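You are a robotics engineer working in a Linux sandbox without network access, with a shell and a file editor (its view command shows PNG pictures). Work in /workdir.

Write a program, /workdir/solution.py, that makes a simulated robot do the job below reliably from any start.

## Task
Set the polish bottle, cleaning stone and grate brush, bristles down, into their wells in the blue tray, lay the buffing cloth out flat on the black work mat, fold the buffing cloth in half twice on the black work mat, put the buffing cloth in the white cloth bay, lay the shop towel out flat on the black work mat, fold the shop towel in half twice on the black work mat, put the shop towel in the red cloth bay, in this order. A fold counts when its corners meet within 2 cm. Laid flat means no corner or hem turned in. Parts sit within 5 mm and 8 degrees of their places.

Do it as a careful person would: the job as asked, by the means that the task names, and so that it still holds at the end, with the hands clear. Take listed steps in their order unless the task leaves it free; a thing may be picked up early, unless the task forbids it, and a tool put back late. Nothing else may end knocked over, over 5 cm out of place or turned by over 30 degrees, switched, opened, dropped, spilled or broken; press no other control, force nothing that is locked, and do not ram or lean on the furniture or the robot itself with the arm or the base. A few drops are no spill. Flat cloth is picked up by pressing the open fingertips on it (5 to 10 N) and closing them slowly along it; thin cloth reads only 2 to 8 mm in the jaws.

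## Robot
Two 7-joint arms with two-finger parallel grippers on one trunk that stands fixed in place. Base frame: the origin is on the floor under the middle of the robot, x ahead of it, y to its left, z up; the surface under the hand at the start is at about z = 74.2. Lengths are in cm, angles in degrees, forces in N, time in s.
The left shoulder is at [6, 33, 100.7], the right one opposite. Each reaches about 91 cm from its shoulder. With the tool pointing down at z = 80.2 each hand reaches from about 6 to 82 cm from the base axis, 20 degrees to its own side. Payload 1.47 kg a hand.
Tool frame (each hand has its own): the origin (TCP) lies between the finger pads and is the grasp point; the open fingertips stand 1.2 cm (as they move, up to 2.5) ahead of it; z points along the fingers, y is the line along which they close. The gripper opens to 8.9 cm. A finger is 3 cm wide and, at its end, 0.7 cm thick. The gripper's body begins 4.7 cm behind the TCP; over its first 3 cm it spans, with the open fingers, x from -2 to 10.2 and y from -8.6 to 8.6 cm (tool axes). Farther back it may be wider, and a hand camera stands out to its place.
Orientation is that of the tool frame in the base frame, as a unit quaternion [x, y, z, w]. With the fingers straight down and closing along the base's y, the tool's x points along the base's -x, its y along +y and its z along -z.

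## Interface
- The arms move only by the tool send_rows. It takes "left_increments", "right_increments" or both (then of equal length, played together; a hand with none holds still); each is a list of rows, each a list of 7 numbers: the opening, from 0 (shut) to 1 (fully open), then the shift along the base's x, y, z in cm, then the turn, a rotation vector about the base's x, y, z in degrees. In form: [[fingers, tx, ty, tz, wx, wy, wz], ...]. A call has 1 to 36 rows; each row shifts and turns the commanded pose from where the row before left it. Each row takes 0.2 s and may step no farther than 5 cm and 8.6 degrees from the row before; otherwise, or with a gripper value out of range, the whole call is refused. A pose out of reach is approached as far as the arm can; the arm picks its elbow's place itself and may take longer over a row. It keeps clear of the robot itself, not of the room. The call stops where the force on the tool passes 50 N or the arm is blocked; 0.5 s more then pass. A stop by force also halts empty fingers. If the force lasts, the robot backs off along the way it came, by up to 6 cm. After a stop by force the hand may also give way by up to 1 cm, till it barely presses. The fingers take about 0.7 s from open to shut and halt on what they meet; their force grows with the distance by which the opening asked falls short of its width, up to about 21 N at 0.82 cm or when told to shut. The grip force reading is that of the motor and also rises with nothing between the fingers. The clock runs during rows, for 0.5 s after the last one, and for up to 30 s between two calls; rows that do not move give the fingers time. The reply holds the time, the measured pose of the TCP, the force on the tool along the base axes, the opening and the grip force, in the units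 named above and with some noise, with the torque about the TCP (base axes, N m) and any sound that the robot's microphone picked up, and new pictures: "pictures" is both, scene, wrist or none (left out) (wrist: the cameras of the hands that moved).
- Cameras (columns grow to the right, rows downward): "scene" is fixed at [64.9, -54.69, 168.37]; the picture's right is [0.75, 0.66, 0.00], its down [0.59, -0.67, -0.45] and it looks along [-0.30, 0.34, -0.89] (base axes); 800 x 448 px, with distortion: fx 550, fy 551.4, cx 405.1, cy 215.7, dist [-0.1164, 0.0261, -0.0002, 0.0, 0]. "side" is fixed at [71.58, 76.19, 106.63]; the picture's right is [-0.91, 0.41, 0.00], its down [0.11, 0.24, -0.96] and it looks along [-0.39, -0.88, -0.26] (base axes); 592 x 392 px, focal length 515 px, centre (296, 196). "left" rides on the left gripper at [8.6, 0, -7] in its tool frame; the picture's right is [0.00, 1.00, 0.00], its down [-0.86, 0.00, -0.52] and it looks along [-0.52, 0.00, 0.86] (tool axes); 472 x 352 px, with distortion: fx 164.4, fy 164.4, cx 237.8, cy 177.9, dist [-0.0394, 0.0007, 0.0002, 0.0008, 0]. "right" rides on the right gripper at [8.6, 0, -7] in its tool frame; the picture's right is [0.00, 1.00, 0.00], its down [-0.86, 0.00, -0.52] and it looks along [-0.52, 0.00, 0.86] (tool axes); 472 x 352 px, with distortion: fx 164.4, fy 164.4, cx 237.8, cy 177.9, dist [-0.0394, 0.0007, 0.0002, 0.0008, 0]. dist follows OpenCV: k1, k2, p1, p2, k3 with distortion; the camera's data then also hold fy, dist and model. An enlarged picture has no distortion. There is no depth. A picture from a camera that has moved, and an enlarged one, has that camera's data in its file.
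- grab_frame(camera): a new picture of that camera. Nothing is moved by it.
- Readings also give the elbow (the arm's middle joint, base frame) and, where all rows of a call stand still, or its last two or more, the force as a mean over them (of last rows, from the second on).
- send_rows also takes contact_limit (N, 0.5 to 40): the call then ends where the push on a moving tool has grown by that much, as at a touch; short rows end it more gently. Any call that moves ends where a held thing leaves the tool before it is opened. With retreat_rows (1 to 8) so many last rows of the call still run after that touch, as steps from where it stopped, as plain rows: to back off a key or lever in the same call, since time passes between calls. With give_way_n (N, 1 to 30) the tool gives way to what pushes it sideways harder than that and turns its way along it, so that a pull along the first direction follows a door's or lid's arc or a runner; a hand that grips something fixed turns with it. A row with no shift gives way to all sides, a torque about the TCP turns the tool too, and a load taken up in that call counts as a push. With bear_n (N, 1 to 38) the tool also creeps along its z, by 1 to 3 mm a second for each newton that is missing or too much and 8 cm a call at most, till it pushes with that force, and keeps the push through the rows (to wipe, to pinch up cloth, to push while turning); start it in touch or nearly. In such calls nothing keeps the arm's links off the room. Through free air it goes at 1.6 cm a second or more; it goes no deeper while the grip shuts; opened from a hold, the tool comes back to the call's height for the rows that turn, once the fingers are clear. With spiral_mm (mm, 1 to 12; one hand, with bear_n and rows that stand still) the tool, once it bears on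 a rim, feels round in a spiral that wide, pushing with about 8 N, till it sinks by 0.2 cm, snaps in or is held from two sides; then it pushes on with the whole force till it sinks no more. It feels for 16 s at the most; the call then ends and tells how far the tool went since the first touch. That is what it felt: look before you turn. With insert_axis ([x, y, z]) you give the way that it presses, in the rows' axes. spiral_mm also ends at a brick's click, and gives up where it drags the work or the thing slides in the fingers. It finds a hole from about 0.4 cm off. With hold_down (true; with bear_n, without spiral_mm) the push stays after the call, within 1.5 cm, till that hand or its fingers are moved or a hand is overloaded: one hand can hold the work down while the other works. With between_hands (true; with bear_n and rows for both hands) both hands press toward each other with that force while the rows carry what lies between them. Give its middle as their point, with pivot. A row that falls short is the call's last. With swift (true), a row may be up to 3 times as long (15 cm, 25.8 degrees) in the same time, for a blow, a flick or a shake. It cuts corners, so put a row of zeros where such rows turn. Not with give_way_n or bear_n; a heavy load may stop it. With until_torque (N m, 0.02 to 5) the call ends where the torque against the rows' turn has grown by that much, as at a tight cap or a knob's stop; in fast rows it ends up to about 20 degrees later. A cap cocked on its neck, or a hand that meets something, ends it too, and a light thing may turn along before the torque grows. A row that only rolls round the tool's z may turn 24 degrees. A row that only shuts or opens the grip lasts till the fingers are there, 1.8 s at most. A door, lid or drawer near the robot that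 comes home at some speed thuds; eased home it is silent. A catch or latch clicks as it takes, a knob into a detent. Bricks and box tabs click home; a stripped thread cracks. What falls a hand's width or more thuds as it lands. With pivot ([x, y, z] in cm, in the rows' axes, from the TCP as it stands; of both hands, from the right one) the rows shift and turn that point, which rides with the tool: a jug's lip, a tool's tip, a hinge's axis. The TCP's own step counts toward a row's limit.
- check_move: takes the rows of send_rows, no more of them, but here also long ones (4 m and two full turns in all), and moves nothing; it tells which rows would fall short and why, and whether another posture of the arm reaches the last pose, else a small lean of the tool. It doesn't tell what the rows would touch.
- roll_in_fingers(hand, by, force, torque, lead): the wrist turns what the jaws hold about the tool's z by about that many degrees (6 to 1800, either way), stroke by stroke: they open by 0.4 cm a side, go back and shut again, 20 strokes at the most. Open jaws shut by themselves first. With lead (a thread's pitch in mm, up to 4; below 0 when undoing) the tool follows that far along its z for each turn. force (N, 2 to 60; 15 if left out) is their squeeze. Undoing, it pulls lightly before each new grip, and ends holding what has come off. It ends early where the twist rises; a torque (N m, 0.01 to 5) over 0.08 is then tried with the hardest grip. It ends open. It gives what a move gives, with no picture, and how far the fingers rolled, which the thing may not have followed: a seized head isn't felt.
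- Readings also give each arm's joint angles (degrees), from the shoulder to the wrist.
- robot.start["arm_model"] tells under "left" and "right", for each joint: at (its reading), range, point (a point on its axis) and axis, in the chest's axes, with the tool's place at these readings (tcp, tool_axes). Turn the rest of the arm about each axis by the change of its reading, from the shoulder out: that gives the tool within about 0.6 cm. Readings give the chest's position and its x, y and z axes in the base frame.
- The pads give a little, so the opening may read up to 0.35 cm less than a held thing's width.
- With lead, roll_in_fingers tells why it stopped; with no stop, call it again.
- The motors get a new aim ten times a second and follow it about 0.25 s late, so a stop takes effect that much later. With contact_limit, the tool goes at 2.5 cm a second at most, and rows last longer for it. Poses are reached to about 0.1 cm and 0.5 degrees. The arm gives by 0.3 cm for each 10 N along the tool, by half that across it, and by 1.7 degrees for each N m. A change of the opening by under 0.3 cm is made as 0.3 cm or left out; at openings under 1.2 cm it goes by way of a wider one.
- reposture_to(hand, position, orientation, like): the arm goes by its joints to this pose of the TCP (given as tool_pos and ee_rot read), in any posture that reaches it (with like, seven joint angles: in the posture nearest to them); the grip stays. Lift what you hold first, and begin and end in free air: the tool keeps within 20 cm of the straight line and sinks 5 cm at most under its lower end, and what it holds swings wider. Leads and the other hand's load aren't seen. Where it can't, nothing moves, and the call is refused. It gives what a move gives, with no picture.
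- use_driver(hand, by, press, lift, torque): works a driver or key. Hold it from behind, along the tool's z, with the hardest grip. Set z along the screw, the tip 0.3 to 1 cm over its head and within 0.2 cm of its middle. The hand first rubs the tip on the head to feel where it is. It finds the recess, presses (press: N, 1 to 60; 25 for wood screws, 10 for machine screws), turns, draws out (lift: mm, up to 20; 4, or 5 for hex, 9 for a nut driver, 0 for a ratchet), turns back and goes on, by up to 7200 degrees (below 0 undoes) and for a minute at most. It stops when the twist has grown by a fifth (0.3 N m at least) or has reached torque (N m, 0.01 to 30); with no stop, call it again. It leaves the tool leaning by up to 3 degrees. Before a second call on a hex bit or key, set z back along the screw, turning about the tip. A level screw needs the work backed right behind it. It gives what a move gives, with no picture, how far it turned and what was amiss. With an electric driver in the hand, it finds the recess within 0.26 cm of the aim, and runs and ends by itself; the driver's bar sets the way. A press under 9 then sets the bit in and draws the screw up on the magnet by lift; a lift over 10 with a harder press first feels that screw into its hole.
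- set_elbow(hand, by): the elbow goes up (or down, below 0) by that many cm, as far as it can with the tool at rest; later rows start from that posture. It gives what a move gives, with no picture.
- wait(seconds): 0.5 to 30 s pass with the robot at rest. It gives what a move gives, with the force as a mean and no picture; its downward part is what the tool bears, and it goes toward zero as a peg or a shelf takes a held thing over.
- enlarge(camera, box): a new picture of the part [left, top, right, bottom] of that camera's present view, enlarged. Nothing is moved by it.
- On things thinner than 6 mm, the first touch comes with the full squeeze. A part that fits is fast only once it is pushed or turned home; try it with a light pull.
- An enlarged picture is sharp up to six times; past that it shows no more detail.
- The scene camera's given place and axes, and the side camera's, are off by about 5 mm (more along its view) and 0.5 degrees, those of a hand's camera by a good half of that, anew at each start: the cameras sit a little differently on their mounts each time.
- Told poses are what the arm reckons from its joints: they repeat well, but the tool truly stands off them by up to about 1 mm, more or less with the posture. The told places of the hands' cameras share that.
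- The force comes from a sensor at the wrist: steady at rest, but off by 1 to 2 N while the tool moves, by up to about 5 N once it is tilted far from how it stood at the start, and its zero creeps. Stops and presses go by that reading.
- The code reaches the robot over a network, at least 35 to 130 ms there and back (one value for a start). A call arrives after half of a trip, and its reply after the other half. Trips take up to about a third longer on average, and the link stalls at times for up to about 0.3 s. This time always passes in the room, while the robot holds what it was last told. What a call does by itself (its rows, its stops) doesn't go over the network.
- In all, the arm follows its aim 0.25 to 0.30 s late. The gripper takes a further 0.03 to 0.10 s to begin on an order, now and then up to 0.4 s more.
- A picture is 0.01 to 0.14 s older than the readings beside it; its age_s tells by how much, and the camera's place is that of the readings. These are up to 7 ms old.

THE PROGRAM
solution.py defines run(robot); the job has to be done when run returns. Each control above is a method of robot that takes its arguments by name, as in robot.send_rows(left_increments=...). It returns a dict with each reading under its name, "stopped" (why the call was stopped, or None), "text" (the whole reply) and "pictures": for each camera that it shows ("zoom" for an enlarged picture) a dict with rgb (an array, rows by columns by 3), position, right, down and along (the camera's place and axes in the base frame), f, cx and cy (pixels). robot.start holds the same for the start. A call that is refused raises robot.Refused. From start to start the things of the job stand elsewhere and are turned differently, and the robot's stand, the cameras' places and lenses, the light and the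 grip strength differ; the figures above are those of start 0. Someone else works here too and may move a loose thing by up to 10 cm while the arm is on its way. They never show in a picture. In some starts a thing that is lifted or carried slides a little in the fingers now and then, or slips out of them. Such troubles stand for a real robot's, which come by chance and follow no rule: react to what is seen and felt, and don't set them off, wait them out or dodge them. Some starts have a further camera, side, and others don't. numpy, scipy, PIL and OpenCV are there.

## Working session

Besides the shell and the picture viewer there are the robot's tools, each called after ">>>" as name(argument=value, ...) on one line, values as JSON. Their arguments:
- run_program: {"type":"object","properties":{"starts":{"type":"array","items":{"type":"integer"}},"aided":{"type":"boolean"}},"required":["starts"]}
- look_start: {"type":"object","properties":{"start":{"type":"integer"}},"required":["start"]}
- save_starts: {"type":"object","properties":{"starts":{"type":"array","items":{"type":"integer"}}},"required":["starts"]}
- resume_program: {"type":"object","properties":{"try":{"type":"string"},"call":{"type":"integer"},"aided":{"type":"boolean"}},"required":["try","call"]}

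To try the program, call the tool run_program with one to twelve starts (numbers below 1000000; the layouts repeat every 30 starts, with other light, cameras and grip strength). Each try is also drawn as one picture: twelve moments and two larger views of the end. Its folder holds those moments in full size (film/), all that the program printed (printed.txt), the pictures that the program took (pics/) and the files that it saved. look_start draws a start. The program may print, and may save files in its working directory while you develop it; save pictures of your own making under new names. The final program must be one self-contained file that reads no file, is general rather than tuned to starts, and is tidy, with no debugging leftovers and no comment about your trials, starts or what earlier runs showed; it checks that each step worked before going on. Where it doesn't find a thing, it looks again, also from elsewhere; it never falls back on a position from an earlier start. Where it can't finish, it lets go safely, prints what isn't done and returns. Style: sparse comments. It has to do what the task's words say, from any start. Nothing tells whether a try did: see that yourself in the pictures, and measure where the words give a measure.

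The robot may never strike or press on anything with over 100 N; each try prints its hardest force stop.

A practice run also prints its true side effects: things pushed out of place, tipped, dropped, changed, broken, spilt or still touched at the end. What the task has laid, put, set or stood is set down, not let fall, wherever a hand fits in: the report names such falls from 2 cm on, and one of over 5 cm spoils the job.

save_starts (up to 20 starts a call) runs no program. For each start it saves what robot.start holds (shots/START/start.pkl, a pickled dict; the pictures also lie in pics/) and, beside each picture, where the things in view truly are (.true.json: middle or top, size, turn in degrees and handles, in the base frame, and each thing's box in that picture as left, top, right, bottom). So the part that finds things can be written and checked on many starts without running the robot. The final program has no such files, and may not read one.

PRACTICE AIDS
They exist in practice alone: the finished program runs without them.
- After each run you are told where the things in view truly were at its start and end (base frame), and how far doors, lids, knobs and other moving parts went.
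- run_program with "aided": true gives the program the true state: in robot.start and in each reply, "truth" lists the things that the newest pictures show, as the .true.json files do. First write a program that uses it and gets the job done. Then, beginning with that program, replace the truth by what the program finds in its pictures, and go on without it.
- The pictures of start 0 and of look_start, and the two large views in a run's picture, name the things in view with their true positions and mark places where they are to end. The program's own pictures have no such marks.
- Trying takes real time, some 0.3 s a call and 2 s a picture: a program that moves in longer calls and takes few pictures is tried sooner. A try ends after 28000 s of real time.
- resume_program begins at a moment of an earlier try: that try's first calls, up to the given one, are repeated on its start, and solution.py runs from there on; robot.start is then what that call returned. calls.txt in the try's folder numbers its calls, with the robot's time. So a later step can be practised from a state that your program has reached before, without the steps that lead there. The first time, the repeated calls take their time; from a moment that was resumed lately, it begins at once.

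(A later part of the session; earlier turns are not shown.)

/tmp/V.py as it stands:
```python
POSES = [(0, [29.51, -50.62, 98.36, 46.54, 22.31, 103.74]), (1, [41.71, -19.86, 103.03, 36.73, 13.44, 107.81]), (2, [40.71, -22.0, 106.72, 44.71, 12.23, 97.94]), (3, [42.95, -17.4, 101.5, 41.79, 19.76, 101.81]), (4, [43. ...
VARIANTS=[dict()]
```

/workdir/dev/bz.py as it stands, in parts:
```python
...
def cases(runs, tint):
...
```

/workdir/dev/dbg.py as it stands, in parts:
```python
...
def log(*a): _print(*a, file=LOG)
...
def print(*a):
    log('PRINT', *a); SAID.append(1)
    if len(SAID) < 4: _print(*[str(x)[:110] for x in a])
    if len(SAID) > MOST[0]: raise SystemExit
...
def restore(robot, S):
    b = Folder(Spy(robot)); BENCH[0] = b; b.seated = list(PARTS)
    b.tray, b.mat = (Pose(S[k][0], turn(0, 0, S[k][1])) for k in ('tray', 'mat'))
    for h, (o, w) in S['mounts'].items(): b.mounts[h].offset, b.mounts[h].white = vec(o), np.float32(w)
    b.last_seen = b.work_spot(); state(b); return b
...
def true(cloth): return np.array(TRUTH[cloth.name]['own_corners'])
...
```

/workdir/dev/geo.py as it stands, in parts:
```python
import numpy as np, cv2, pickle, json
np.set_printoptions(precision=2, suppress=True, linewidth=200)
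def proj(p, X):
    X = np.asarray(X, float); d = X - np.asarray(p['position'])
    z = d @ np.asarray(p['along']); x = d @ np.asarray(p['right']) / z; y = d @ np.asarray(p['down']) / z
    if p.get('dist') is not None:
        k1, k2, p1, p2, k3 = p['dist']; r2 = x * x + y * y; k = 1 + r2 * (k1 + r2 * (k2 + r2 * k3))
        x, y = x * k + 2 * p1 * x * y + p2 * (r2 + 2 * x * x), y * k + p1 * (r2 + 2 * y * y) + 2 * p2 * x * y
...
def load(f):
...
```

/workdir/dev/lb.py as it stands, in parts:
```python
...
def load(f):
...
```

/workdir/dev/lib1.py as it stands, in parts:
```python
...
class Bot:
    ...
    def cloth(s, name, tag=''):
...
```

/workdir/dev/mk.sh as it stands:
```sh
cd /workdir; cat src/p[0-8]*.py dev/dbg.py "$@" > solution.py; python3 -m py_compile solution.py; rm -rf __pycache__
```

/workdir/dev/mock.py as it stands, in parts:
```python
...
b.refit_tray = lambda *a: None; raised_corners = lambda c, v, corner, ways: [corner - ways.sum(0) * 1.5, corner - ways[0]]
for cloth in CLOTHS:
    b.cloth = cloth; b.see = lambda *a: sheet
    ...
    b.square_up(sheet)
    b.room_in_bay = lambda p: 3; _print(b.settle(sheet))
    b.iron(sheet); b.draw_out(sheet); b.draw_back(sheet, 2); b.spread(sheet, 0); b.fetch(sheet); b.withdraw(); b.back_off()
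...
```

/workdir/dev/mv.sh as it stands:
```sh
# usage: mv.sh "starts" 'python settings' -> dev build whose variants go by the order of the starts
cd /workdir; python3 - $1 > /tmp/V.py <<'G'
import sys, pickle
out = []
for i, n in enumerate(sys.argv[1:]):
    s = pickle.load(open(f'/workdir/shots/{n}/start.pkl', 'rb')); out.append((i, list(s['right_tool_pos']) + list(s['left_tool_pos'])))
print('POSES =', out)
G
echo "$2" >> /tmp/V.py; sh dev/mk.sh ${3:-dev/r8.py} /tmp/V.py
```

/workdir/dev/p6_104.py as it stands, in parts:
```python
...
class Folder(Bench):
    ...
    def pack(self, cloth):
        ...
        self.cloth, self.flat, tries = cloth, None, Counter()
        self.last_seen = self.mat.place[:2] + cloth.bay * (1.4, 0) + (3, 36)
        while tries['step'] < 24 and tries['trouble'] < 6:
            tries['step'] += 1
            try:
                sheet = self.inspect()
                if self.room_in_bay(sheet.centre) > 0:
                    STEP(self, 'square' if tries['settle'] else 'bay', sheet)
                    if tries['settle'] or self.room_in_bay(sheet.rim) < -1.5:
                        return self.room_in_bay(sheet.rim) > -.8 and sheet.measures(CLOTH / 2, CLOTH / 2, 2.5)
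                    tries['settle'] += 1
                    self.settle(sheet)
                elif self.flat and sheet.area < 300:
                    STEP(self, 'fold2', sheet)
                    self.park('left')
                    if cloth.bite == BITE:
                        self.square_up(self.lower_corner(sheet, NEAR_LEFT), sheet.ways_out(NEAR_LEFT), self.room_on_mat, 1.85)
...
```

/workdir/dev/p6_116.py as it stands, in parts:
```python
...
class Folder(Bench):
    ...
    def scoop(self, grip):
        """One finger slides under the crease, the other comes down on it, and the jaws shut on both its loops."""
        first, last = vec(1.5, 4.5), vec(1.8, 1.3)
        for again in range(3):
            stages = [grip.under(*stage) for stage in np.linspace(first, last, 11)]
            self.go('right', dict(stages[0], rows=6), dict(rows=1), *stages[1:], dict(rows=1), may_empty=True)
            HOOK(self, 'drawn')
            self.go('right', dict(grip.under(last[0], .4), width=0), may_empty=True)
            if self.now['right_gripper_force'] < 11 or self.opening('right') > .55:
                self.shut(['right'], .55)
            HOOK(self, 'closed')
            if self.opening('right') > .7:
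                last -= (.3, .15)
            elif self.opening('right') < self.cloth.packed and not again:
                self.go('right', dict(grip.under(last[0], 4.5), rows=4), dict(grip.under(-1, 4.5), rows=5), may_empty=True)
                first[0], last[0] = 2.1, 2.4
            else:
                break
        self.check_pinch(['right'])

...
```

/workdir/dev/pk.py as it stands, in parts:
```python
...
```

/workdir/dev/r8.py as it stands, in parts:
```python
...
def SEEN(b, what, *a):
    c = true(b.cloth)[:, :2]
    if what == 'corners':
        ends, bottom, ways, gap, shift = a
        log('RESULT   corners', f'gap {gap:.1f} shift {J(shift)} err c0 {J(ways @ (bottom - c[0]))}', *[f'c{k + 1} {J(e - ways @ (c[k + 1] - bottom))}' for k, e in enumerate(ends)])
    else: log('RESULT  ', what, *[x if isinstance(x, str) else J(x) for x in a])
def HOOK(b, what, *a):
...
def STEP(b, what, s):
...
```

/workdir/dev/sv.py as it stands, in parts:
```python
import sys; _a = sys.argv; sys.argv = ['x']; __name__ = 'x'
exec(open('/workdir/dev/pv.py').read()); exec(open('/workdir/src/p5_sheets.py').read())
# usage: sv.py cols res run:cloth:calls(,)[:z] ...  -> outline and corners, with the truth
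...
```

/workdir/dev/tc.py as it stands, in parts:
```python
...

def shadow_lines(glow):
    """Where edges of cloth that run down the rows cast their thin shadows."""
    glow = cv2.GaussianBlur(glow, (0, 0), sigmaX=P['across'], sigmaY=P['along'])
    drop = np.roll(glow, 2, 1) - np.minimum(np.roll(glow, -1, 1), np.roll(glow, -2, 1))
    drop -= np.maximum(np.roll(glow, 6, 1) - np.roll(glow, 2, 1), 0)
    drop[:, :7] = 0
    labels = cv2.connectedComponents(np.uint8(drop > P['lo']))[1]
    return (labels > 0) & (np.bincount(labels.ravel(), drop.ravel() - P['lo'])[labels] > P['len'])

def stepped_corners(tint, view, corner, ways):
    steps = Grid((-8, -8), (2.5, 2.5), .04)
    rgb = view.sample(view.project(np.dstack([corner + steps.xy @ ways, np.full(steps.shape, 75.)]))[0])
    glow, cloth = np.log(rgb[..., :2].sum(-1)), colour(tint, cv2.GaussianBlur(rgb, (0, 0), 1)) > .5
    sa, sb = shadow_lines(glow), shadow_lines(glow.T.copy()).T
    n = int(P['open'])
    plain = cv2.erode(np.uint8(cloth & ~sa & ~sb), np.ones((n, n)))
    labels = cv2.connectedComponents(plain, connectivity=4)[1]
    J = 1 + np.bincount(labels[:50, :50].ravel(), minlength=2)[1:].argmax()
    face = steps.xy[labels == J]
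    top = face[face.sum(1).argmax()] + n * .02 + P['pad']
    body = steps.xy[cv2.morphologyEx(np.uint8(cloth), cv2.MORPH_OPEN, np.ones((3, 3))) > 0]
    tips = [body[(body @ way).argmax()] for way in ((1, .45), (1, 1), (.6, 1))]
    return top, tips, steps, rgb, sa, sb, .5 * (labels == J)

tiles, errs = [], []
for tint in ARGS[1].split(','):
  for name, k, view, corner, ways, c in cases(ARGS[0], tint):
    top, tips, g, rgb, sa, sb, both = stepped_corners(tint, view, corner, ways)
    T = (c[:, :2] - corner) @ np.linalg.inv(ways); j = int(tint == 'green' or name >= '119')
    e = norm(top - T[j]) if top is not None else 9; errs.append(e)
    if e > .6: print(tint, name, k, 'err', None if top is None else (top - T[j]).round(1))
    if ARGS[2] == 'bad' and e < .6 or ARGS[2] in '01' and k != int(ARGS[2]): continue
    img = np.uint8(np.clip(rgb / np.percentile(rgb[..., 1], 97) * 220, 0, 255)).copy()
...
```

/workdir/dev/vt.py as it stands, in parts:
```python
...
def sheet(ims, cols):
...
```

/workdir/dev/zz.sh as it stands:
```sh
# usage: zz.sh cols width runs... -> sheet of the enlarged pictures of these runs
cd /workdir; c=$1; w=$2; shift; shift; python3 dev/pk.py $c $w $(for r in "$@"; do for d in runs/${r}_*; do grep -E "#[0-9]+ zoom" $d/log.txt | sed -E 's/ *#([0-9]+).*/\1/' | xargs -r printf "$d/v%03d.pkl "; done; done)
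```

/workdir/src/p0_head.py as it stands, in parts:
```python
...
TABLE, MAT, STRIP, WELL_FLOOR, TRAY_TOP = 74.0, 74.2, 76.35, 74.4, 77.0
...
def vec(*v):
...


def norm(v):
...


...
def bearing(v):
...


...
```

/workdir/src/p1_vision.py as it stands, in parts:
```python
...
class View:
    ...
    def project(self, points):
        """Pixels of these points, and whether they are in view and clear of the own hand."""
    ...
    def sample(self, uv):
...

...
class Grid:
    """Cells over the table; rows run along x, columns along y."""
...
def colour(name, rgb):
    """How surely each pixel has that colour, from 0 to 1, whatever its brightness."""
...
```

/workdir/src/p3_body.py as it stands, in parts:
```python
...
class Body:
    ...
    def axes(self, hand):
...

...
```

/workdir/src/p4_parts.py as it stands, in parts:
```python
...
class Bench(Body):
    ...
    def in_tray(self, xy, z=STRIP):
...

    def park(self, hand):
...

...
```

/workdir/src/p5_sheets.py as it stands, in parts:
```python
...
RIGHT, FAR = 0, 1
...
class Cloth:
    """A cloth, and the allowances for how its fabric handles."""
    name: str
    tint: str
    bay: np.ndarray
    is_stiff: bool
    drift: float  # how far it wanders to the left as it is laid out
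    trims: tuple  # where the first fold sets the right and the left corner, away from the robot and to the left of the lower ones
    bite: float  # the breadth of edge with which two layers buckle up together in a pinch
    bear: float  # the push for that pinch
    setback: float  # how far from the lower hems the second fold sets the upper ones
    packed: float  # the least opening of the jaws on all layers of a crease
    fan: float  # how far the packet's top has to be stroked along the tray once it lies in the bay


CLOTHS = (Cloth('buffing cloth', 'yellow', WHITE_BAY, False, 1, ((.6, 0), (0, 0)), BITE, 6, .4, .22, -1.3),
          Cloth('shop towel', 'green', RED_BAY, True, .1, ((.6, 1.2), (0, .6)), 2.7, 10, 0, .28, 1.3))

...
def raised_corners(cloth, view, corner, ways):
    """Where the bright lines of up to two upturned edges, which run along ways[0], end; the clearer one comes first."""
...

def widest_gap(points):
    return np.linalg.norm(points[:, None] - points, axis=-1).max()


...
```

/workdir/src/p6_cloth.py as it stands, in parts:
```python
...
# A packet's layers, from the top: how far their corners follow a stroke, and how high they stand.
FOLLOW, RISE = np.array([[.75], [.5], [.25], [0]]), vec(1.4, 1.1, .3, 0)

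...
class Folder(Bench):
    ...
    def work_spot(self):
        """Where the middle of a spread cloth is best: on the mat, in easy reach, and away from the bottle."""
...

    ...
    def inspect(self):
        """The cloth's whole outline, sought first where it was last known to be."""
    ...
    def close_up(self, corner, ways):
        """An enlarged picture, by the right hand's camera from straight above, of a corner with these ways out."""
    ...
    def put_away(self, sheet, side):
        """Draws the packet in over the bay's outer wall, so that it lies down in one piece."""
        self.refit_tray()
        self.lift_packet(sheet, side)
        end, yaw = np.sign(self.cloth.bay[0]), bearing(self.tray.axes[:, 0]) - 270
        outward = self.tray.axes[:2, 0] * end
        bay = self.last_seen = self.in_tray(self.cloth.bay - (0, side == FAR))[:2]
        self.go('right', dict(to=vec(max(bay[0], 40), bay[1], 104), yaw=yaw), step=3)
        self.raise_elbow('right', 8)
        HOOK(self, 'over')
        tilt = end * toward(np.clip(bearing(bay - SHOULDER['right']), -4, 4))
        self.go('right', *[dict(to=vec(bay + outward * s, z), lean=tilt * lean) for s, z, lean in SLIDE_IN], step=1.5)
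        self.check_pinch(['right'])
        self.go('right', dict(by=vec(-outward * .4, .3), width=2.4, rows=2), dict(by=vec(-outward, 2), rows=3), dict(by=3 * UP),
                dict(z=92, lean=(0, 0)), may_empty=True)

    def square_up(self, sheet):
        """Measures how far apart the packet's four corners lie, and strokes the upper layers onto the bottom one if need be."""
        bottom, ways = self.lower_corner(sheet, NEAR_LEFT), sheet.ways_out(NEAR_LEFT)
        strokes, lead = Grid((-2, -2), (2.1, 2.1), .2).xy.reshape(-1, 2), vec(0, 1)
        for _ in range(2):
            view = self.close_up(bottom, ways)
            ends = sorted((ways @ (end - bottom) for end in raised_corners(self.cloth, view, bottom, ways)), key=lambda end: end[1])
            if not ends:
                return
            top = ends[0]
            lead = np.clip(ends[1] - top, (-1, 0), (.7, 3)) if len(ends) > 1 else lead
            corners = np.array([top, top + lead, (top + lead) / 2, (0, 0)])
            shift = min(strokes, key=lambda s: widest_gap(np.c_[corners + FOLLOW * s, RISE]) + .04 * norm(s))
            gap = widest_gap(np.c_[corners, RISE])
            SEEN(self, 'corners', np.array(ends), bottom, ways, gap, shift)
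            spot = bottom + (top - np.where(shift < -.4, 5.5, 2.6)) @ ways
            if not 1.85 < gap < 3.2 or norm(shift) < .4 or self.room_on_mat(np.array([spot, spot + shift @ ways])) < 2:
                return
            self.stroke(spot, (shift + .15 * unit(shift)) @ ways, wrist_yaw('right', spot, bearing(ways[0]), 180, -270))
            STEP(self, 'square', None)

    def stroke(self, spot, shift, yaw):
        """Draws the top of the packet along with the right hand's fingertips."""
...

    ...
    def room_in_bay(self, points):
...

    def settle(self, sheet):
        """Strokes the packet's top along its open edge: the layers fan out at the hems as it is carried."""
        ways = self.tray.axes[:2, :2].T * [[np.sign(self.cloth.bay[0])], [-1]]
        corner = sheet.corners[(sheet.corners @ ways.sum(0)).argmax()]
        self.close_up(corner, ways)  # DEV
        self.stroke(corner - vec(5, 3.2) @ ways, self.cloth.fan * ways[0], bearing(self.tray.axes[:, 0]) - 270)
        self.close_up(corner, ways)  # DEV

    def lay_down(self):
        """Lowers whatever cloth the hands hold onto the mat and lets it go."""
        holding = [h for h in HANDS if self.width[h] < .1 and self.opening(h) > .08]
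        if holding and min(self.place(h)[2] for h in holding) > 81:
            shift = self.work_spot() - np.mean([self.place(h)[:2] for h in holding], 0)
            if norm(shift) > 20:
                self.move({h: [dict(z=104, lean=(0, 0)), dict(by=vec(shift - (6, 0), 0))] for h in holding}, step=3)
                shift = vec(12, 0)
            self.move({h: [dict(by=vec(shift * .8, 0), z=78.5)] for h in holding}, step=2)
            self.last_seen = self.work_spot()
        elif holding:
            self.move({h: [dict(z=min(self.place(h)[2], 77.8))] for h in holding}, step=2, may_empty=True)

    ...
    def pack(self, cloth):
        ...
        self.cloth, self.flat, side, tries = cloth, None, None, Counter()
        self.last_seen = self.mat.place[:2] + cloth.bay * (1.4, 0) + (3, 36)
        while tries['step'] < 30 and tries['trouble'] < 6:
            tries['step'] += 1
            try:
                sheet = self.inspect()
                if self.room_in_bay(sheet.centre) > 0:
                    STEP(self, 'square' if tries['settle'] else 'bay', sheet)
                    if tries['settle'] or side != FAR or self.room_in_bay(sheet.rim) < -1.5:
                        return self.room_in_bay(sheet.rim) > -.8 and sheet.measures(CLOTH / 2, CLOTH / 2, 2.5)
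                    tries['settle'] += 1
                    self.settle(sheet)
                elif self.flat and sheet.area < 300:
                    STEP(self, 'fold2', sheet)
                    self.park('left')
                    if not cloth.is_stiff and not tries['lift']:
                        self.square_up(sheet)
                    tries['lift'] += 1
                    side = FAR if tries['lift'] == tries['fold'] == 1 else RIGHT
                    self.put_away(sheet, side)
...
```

```bash
cd /workdir && python3 - <<'E'
def sub(path, a, b):
    s = open(path).read(); assert s.count(a) == 1, (path, a, s.count(a)); open(path, 'w').write(s.replace(a, b))
p5, p6 = 'src/p5_sheets.py', 'src/p6_cloth.py'
sub(p5, '''def widest_gap(points):''', '''def shadow_lines(glow):
    """Where edges of cloth that run down the rows cast their thin shadows."""
    glow = cv2.GaussianBlur(glow, (0, 0), sigmaX=.7, sigmaY=3)
    drop = np.roll(glow, 2, 1) - np.minimum(np.roll(glow, -1, 1), np.roll(glow, -2, 1))
    drop -= .03 + np.maximum(np.roll(glow, 6, 1) - np.roll(glow, 2, 1), 0)
    drop[:, :7] = 0
    labels = cv2.connectedComponents(np.uint8(drop > 0))[1]
    return (labels > 0) & (np.bincount(labels.ravel(), drop.ravel())[labels] > 2)


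def stepped_corners(cloth, view, corner, ways):
    """A packet's corners along these ways from the given one: the top layer's, and those that stand out to the side and at the hems."""
    steps = Grid((-8, -8), (2.5, 2.5), .04)
    rgb = view.sample(view.project(np.dstack([corner + steps.xy @ ways, np.full(steps.shape, MAT + .8)]))[0])
    glow, shown = np.log(rgb[..., :2].sum(-1)), colour(cloth.tint, cv2.GaussianBlur(rgb, (0, 0), 1)) > .5
    plain = cv2.erode(np.uint8(shown & ~shadow_lines(glow) & ~shadow_lines(glow.T.copy()).T), np.ones((19, 19)))
    labels = cv2.connectedComponents(plain, connectivity=4)[1]
    inmost = np.bincount(labels[:50, :50].ravel(), minlength=2)[1:]
    if not inmost.any():
        return np.zeros((3, 2))
    face = steps.xy[labels == 1 + inmost.argmax()] + .5
    body = steps.xy[cv2.morphologyEx(np.uint8(shown), cv2.MORPH_OPEN, np.ones((3, 3))) > 0]
    return np.array([points[(points @ way).argmax()] for points, way in ((face, (1, 1)), (body, (.6, 1)), (body, (1, .45)))])


def best_stroke(corners, follow, rise):
    """The stroke on a packet's top that brings its corners closest, which follow it by these shares and stand so high."""
    strokes = Grid((-2, -2), (2.1, 2.1), .2).xy.reshape(-1, 2)
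    return min(strokes, key=lambda s: widest_gap(np.c_[corners + np.outer(follow, s), rise]) + .04 * norm(s))


def widest_gap(points):''')
sub(p5, "    fan: float  # how far the packet's top has to be stroked along the tray once it lies in the bay\n", "")
sub(p5, ", .22, -1.3)", ", .22)"); sub(p5, ", .28, 1.3)", ", .28)")
sub(p6, "FOLLOW, RISE = np.array([[.75], [.5], [.25], [0]]), vec(1.4, 1.1, .3, 0)", "FOLLOW, RISE = (.75, .5, .25, 0), (1.4, 1.1, .3, 0)")
sub(p6, "        strokes, lead = Grid((-2, -2), (2.1, 2.1), .2).xy.reshape(-1, 2), vec(0, 1)\n", "        lead = vec(0, 1)\n")
sub(p6, '''            shift = min(strokes, key=lambda s: widest_gap(np.c_[corners + FOLLOW * s, RISE]) + .04 * norm(s))
            gap = widest_gap(np.c_[corners, RISE])
''', '''            shift, gap = best_stroke(corners, FOLLOW, RISE), widest_gap(np.c_[corners, RISE])
''')
s = open(p6).read()
a, b = s.index("    def settle("), s.index("    def lay_down(")
s = s[:a] + '''    def settle(self, sheet, side):
        """Strokes the top corner of the packet in the bay back onto the others: the layers fan out as it is carried."""
        ways = self.tray.axes[:2, :2].T * np.sign(self.cloth.bay[0]) * [[1], [-1 if side == FAR else 1]]
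        corner = sheet.corners[(sheet.corners @ ways.sum(0)).argmax()]
        for _ in range(3):
            corners = stepped_corners(self.cloth, self.close_up(corner, ways), corner, ways)
            shift = best_stroke(corners, (.9, .6, 0), (.6, .3, 0))
            SEEN(self, 'steps', corners, corner, ways, shift)
            spot = corner + (corners[0] - np.where(shift < -.4, 5.5, 2.8)) @ ways
            if not 1.3 < widest_gap(corners) < 6 or norm(shift) < .4 or self.room_in_bay(np.array([spot, spot + shift @ ways])) < 2:
                return
            self.stroke(spot, shift @ ways, bearing(self.tray.axes[:, 0]) - 270)
        self.close_up(corner, ways)  # DEV

''' + s[b:]
open(p6, 'w').write(s)
sub(p6, '''        end, yaw = np.sign(self.cloth.bay[0]), bearing(self.tray.axes[:, 0]) - 270
        outward = self.tray.axes[:2, 0] * end
        bay = self.last_seen = self.in_tray(self.cloth.bay - (0, side == FAR))[:2]
''', '''        end = np.sign(self.cloth.bay[0])
        outward, yaw = self.tray.axes[:2, 0] * end, bearing(self.tray.axes[:, 0]) - 180 - 90 * end
        bay = self.last_seen = self.in_tray(self.cloth.bay - (0, end * (side == FAR)))[:2]
''')
sub(p6, "if tries['settle'] or side != FAR or self.room_in_bay(sheet.rim) < -1.5:", "if tries['settle'] or self.room_in_bay(sheet.rim) < -1.5:")
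sub(p6, "self.settle(sheet)", "self.settle(sheet, side)")
sub('dev/r8.py', "    else: log('RESULT  ', what,", """    elif what == 'steps':
        corners, corner, ways, shift = a; T = (c - corner) @ np.linalg.inv(ways); C = true(b.cloth); mm = lambda x: str(np.round(x * 10).astype(int).tolist()).replace(' ', '')
        log('RESULT   steps', b.cloth.tint, 'true', mm(T[1:] - T[0]), 'z', mm(C[1:, 2] - C[0, 2]), f'max {widest_gap(C):.1f}', 'seen', mm(corners - T[0]), 'shift', mm(shift))
    else: log('RESULT  ', what,""")
sub('dev/mock.py', "b.settle(sheet)", "b.settle(sheet, FAR)")
sub('dev/mock.py', "for cloth in CLOTHS:", "_sc = stepped_corners; stepped_corners = lambda *a: _sc(*a) * 0 + [(-2, -1), (-1, 0), (0, 0)]\nfor cloth in CLOTHS:")
E
cat > /tmp/ev.py <<'E'
__name__ = 'x'
exec(open('/workdir/dev/bz.py').read())
for name, k, view, corner, ways, c in cases('117,118', 'green'):
    if k: continue
    q = stepped_corners(CLOTHS[1], view, corner, ways); T = (c[:, :2] - corner) @ np.linalg.inv(ways)
    s = best_stroke(q, (.9, .6, 0), (.6, .3, 0)); T2 = T + np.outer((0, .95, .65, .18), s)
    print(name, f'true {widest_gap(T):.1f} seen {widest_gap(q):.1f} shift {s.round(1)} -> {widest_gap(T2):.1f}')
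E
python3 /tmp/ev.py; sh dev/mv.sh "18 19 20 21 22 23 24 25 26 27 28 29" "VARIANTS=[dict()]" && python3 dev/mock.py 2>&1 | tail -1 | cut -c1-200; grep -E "^RESULT yellow (scooped|over)|^STATE" runs/118_start16/log.txt runs/118_start0/log.txt | cut -c1-90; cat dev/rs.sh
```

```text
117_start0 true 1.5 seen 1.6 shift [ 0.4 -0.2] -> 1.2
117_start2 true 2.2 seen 2.2 shift [ 1.8 -0.2] -> 1.3
117_start3 true 2.4 seen 2.3 shift [ 2.  -1.2] -> 1.0
117_start4 true 4.2 seen 4.2 shift [2.  1.6] -> 3.7
117_start7 true 1.9 seen 1.8 shift [1.8 0.8] -> 1.0
117_start8 true 2.5 seen 2.6 shift [ 2.  -0.8] -> 3.4
117_start9 true 3.0 seen 2.9 shift [2.  0.6] -> 2.3
117_start10 true 2.0 seen 1.9 shift [2.  0.6] -> 1.1
117_start11 true 3.1 seen 2.4 shift [ 2.  -1.4] -> 1.6
117_start14 true 3.3 seen 3.3 shift [-0. -0.] -> 3.3
117_start15 true 3.6 seen 3.3 shift [2.  0.8] -> 1.9
118_start1 true 2.4 seen 2.3 shift [1.8 1.8] -> 2.1
118_start2 true 3.0 seen 3.3 shift [ 2. -2.] -> 1.2
118_start3 true 1.2 seen 0.6 shift [0.6 0.2] -> 1.1
118_start6 true 2.8 seen 2.9 shift [ 2. -2.] -> 1.6
118_start8 true 2.3 seen 2.1 shift [1.2 2. ] -> 1.2
118_start9 true 2.4 seen 2.4 shift [ 1.8 -1.6] -> 1.0
118_start13 true 1.5 seen 1.5 shift [1.4 0.2] -> 1.1
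118_start16 true 3.8 seen 3.6 shift [ 2. -2.] -> 2.3
118_start17 true 1.5 seen 1.4 shift [1.  0.2] -> 1.2
calls [574]
runs/118_start16/log.txt:STATE 68 {'tray': ([40.72268829396102, -32.08929917045919, 76.349
runs/118_start16/log.txt:STATE 100 {'tray': ([40.72268829396102, -32.08929917045919, 76.34
runs/118_start16/log.txt:STATE 120 {'tray': ([40.72268829396102, -32.08929917045919, 76.34
runs/118_start16/log.txt:STATE 145 {'tray': ([40.72268829396102, -32.08929917045919, 76.34
runs/118_start16/log.txt:RESULT yellow scooped #164 c0 [28.2,15.8,74.3] rel [[0.3,-0.5,1.3
runs/118_start16/log.txt:RESULT yellow over #171 c0 [39.3,-41.1,88.4] rel [[4.3,1.5,2.2],[
runs/118_start16/log.txt:STATE 175 {'tray': ([40.72268829396102, -32.08929917045919, 76.34
runs/118_start16/log.txt:STATE 188 {'tray': ([40.72268829396102, -32.08929917045919, 76.34
runs/118_start16/log.txt:STATE 242 {'tray': ([40.72268829396102, -32.08929917045919, 76.34
runs/118_start16/log.txt:STATE 265 {'tray': ([40.72268829396102, -32.08929917045919, 76.34
runs/118_start16/log.txt:STATE 294 {'tray': ([40.72268829396102, -32.08929917045919, 76.34
runs/118_start16/log.txt:STATE 343 {'tray': ([40.72268829396102, -32.08929917045919, 76.34
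runs/118_start16/log.txt:STATE 356 {'tray': ([40.72268829396102, -32.08929917045919, 76.34
runs/118_start0/log.txt:STATE 70 {'tray': ([40.60053319466199, -42.1410200450404, 76.34999
runs/118_start0/log.txt:STATE 102 {'tray': ([40.60053319466199, -42.1410200450404, 76.3499
runs/118_start0/log.txt:STATE 122 {'tray': ([40.60053319466199, -42.1410200450404, 76.3499
runs/118_start0/log.txt:STATE 148 {'tray': ([40.60053319466199, -42.1410200450404, 76.3499
runs/118_start0/log.txt:RESULT yellow scooped #170 c0 [28.0,5.5,74.3] rel [[0.6,-0.5,1.4],
runs/118_start0/log.txt:RESULT yellow over #179 c0 [39.5,-50.5,88.3] rel [[3.6,1.0,1.6],[1
runs/118_start0/log.txt:STATE 183 {'tray': ([40.60053319466199, -42.1410200450404, 76.3499
runs/118_start0/log.txt:STATE 196 {'tray': ([40.60053319466199, -42.1410200450404, 76.3499
runs/118_start0/log.txt:STATE 267 {'tray': ([40.60053319466199, -42.1410200450404, 76.3499
runs/118_start0/log.txt:STATE 290 {'tray': ([40.60053319466199, -42.1410200450404, 76.3499
runs/118_start0/log.txt:STATE 320 {'tray': ([40.60053319466199, -42.1410200450404, 76.3499
runs/118_start0/log.txt:STATE 353 {'tray': ([41.00227014900721, -42.18404700289018, 76.350
runs/118_start0/log.txt:STATE 387 {'tray': ([41.00227014900721, -42.18404700289018, 76.350
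# usage: rs.sh run body.py -> solution.py that resumes with the state of that run
cd /workdir; echo "S = $(grep -h '^STATE' runs/$1/log.txt | head -1 | sed -E 's/^STATE ([0-9]+ )?//')" > /tmp/S.py
cat >> /tmp/S.py <<'F'
def run(robot):
    b = restore(robot, S)
    try: body(b)
    except Exception: print(traceback.format_exc()[-100:]); log(traceback.format_exc())
F
sh dev/mk.sh /tmp/S.py $2
```

```bash
cd /workdir && grep -E "^RESULT yellow (fold2|scooped|bay)" runs/117_start1/log.txt | cut -c1-120; cat > dev/s1.py <<'E'
def body(b):
    b.cloth = CLOTHS[0]; WATCH[0] = b.cloth.name; b.last_seen = b.work_spot() + (-7, 7)
    sheet = b.inspect(); b.park('left'); b.put_away(sheet, FAR)
    sheet = b.inspect(); STEP(b, 'bay', sheet); b.settle(sheet, FAR); STEP(b, 'square', b.inspect())
E
cat > dev/rs2.sh <<'E'
cd /workdir; echo "S = $(grep -h '^STATE' runs/$1/log.txt | head -1 | sed -E 's/^STATE ([0-9]+ )?//')" > /tmp/S.py
cat >> /tmp/S.py <<'F'
def run(robot):
    b = restore(robot, S)
    try: body(b)
    except Exception: print(traceback.format_exc()[-100:]); log(traceback.format_exc())
F
sh dev/mk.sh dev/r8.py /tmp/S.py $2
E
sh dev/rs2.sh 117_start1 dev/s1.py
```

```text
RESULT yellow fold2 #157 c0 [28.1,15.4,74.3] rel [[0.6,-0.3,1.3],[0.0,0.4,0.9],[0.5,-0.2,0.1]] max 1.5 xy 0.9
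RESULT yellow scooped #179 c0 [28.1,15.4,74.3] rel [[1.2,-0.7,1.3],[0.0,0.4,0.9],[0.5,-0.2,0.1]] max 1.9 xy 1.6
RESULT yellow bay #191 c0 [23.3,-39.9,75.0] rel [[2.4,-0.6,-0.5],[0.4,1.0,-0.5],[1.2,-0.7,-0.5]] max 2.6 xy 2.6
```

>>> resume_program(try="117_start1", call=157, aided=true)

```text
start 1: the program ran to its end; ended at 352 s after 40 calls; force stops 0; side effects: none; picture: runs/119_start1/film.png
truly, at the start (base frame, cm): polish bottle middle [43.7, 3.0, 80.1], turned -26.0 degrees; cleaning stone middle [37.0, -5.3, 76.3], turned 163.0 degrees; grate brush middle [52.6, -4.1, 76.1], turned 173.0 degrees; buffing cloth middle [30.0, 30.7, 74.5], its own corners [[19.8, 44.4, 74.1], [20.4, 18.2, 74.1], [39.2, 16.7, 74.1], [40.4, 42.9, 74.1]], 64% lying open; black work mat top [40.6, -1.1, 74.2], turned -90.0 degrees; white cloth bay top [31.6, -35.3, 74.3], turned -90.0 degrees; shop towel middle [53.9, 38.5, 74.8], its own corners [[45.8, 51.4, 74.1], [42.3, 25.4, 74.1], [64.4, 26.4, 74.1], [64.1, 52.2, 74.1]], 61% lying open; red cloth bay top [49.6, -35.3, 74.3], turned -90.0 degrees; care kit tray middle [40.6, -32.1, 75.5], turned -90.0 degrees; polish carton middle [80.2, 44.1, 80.5], turned -88.0 degrees
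truly, at the end (base frame, cm): polish bottle middle [28.2, -22.7, 80.3], turned -25.0 degrees; cleaning stone middle [36.8, -22.6, 76.5], turned 91.0 degrees; grate brush middle [50.4, -22.4, 76.3], turned 91.0 degrees; buffing cloth middle [32.1, -34.9, 74.9], its own corners [[23.6, -29.4, 74.6], [26.1, -29.5, 75.8], [24.4, -29.5, 75.5], [24.7, -29.2, 74.8]], 25% lying open; black work mat top [40.6, -1.1, 74.2], turned -90.0 degrees; white cloth bay top [32.0, -35.4, 74.3], turned -90.0 degrees; shop towel middle [53.9, 38.5, 74.8], its own corners [[45.8, 51.4, 74.1], [42.3, 25.4, 74.1], [64.4, 26.4, 74.1], [64.1, 52.2, 74.1]], 61% lying open; red cloth bay top [50.0, -35.3, 74.3], turned -90.0 degrees; care kit tray middle [41.0, -32.1, 75.5], turned -90.0 degrees; polish carton middle [80.2, 44.1, 80.5], turned -88.0 degrees
```

```bash
cd /workdir; grep -E "^RESULT|PRINT|Traceback" runs/119_start1/log.txt | cut -c1-200; grep -A14 -E "^RESULT yellow over" runs/119_start1/log.txt | cut -c1-200; grep -h "^STATE" runs/117_start1/log.txt | cut -c1-70; grep -E "zoom" runs/119_start1/log.txt; python3 dev/pk.py 3 520 $(grep -E "zoom" runs/119_start1/log.txt | sed -E 's/ *#([0-9]+).*/\1/' | xargs printf "runs/119_start1/v%03d.pkl ")
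```

```text
RESULT   hook closed op 0.31 0.0 gf 18.5
RESULT yellow scooped #22 c0 [28.1,15.4,74.3] rel [[1.3,-0.6,1.3],[0.1,0.3,0.9],[0.5,-0.2,0.2]] max 1.9 xy 1.5
RESULT   behind 0.0 120
RESULT yellow over #30 c0 [39.7,-29.6,87.2] rel [[-3.2,-0.7,3.0],[-1.3,-0.6,0.8],[-0.4,0.0,1.3]] max 4.4 xy 3.3
RESULT yellow bay #35 c0 [23.6,-29.4,74.6] rel [[2.5,-0.1,1.2],[0.8,-0.1,0.9],[1.1,0.2,0.2]] max 2.8 xy 2.5
RESULT   seen area 189 sides [15.3 13.6 14.6 13.8] gaps [0.4 0.8 1.1 0.2] corners [[25.6,-43.0],[40.6,-40.0],[37.9,-26.8],[23.5,-29.4]]
RESULT   steps yellow true [[-25,-1],[-8,-1],[-11,2]] z [12,9,2] max 2.8 seen [[-9,0],[-2,0],[-1,-1]] shift [8,0]
RESULT yellow square #40 c0 [23.6,-29.4,74.6] rel [[2.5,-0.1,1.2],[0.8,-0.1,0.9],[1.1,0.2,0.2]] max 2.8 xy 2.5
RESULT   seen area 189 sides [15.2 13.7 14.6 13.7] gaps [0.4 1.  1.  0.1] corners [[25.6,-42.9],[40.6,-40.2],[37.8,-26.8],[23.5,-29.3]]
RESULT yellow over #30 c0 [39.7,-29.6,87.2] rel [[-3.2,-0.7,3.0],[-1.3,-0.6,0.8],[-0.4,0.0,1.3]] max 4.4 xy 3.3
   #31 t340.7 send  r [ 38.33 -34.43  77.87] F[-1.3, 0.2, 1.0] op 0.27 gf 16.2 ey -32 j7 -95 J[8, 16, -10, 131, 3] 
   #32 t343.3 send  r [ 39.68 -34.43  91.99] F[0.0, 0.0, -0.3] op 2.38 gf 0.0 ey -35 j7 -89 J[7, -23, -9, 148, -4] 
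inspect ()
   #33 t348.3 send  r [ 33.97 -28.27  93.99] F[0.1, -0.1, -0.1] op 2.38 gf 0.1 ey -25 j7 81 J[-22, -42, 28, 153, 20] 
   #34 t349.6 repo {'hand': 'right', 'position': [33.97, -28.27, 93.99], 'orientation': [0.709, -0.705, 0.0, -0.001], 'like': [9.598463763460327, -36.71590564133206, 0.0, 153.0, 0.0, 66.4, 81.0]} r [ 
   #35 look right
      true [[23.6,-29.4,74.6],[26.1,-29.5,75.8],[24.4,-29.5,75.5],[24.7,-29.2,74.8]] d [2.8 1.7 0.8 1.1 1.2 1.7] open 0.25 top 77.1
 -> inspect [area 189 corners [[25.6, -43.0], [40.6, -40.0], [37.9, -26.8], [23.5, -29.4]] sides [15.32 13.57 14.62 13.76] gaps [0.39 0.85 1.1  0.17]]
RESULT yellow bay #35 c0 [23.6,-29.4,74.6] rel [[2.5,-0.1,1.2],[0.8,-0.1,0.9],[1.1,0.2,0.2]] max 2.8 xy 2.5
RESULT   seen area 189 sides [15.3 13.6 14.6 13.8] gaps [0.4 0.8 1.1 0.2] corners [[25.6,-43.0],[40.6,-40.0],[37.9,-26.8],[23.5,-29.4]]
STATE 35 {'tray': ([40.66858552629974, -32.1435456162164, 76.34999947671564], 0.22464479656637762), 'mat': ([40.695393006716486, -1.1532097359652063, 74.20001171345564], 0.1523867257884698), 'mounts':
settle ([area 189 corners [[25.6, -43.0], [40.6, -40.0], [37.9, -26.8], [23.5, -29.4]] sides [15.32 13.57 14.62 13.76] gaps [0.39 0.85 1.1  0.17]] 1)
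   #36 t350.7 send  r [ 31.96 -22.8   92.02] F[0.0, 0.0, 0.1] op 2.38 gf 0.1 ey -32 j7 101 J[3, -38, 17, 157, 12] 
   #37 look right
STATE 76 {'tray': ([40.66858552629974, -32.1435456162164, 76.349999476
STATE 108 {'tray': ([40.66858552629974, -32.1435456162164, 76.34999947
STATE 128 {'tray': ([40.66858552629974, -32.1435456162164, 76.34999947
STATE 157 {'tray': ([40.66858552629974, -32.1435456162164, 76.34999947
STATE 191 {'tray': ([40.66858552629974, -32.1435456162164, 76.34999947
STATE 204 {'tray': ([40.66858552629974, -32.1435456162164, 76.34999947
STATE 251 {'tray': ([40.66858552629974, -32.1435456162164, 76.34999947
STATE 274 {'tray': ([40.66858552629974, -32.1435456162164, 76.34999947
STATE 303 {'tray': ([40.66858552629974, -32.1435456162164, 76.34999947
STATE 337 {'tray': ([40.738742778177155, -32.22046466029033, 76.350005
   #38 zoom right
```

View /workdir/view/m.png

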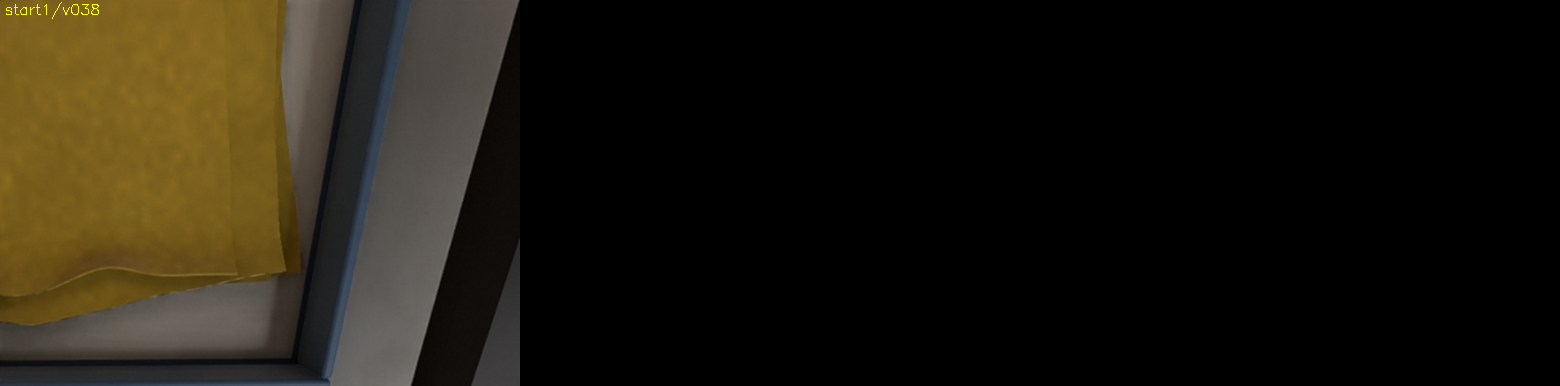

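```bash
cd /workdir && cat > /tmp/ev.py <<'E'
__name__ = 'x'
exec(open('/workdir/dev/bz.py').read())
for name, k, view, corner, ways, c in cases('119', 'yellow'):
    q = stepped_corners(CLOTHS[0], view, corner, ways); T = (c[:, :2] - corner) @ np.linalg.inv(ways)
    print(T.round(1).tolist(), q.round(1).tolist(), [(ways @ (e - corner)).round(1) for e in raised_corners(CLOTHS[0], view, corner, ways)])
    steps = Grid((-8, -8), (2.5, 2.5), .04)
    rgb = view.sample(view.project(np.dstack([corner + steps.xy @ ways, np.full(steps.shape, MAT + .8)]))[0])
    glow = np.log(rgb[..., :2].sum(-1)); print(np.round((glow[120:180, 60:160].mean(1) - glow[120, 60:160].mean()) * 1000).astype(int))
E
python3 /tmp/ev.py; grep -n "care kit\|tray" runs/117_start1/printed.txt | head -3; python3 - <<'E'
import pickle, glob
for d in ('117_start1', '118_start0', '118_start12'):
    last = None
    for f in sorted(glob.glob(f'/workdir/runs/{d}/v*.pkl')):
        for t in pickle.load(open(f, 'rb'))['truth'] or []:
            if t['name'] == 'care kit tray' and t['centre'] != last: print(d, f[-8:], t['centre'], t['yaw']); last = t['centre']
E
```

```text
[[-0.1, -0.0], [-2.6, -0.1], [-0.9, -0.1], [-1.2, 0.2]] [[-1.0, -0.0], [-0.2, -0.0], [-0.2, -0.1]] [array([-0.7, -0.2])]
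[   0   -4   -7  -11  -14  -15  -17  -17  -18  -21  -25  -27  -25  -24
  -23  -22  -22  -23  -25  -26  -29  -31  -34  -35  -37  -39  -41  -43
  -43  -43  -44  -47  -55  -62  -67  -69  -73  -79  -81  -85  -88  -92
  -94  -97 -100 -106 -116 -126 -135 -148 -161 -168 -174 -182 -193 -209
 -233 -264 -295 -320]
117_start1 v004.pkl [40.6, -32.1, 75.5] -90.0
117_start1 v191.pkl [41.0, -32.1, 75.5] -89.0
117_start1 v337.pkl [40.5, -32.1, 75.5] -90.0
118_start0 v004.pkl [40.6, -42.1, 75.5] -90.0
118_start0 v183.pkl [41.0, -42.1, 75.5] -89.0
118_start0 v387.pkl [40.8, -42.1, 75.5] -90.0
118_start12 v004.pkl [50.6, -32.1, 75.5] -90.0
118_start12 v210.pkl [51.0, -32.1, 75.5] -90.0
```

```bash
cd /workdir && python3 - <<'E'
def sub(path, a, b):
    s = open(path).read(); assert s.count(a) == 1, (path, a, s.count(a)); open(path, 'w').write(s.replace(a, b))
p6 = 'src/p6_cloth.py'
sub(p6, '''        for _ in range(3):
            corners = stepped_corners(self.cloth, self.close_up(corner, ways), corner, ways)
            shift = best_stroke(corners, (.9, .6, 0), (.6, .3, 0))
''', '''        for again in range(3):
            corners = stepped_corners(self.cloth, self.close_up(corner, ways), corner, ways)
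            if not again and not self.cloth.is_stiff:  # its top hem hardly shows, and the scoop draws it in
                corners[0, 0] = min(corners[0, 0], corners[2, 0] - 2)
            shift = best_stroke(corners, (.9, .6, 0), (.9, .6, 0))
''')
E
sh dev/mv.sh "18 19 20 21 22 23 24 25 26 27 28 29" "VARIANTS=[dict()]" && python3 dev/mock.py 2>&1 | tail -1 | cut -c1-200
```

```text
calls [574]
```

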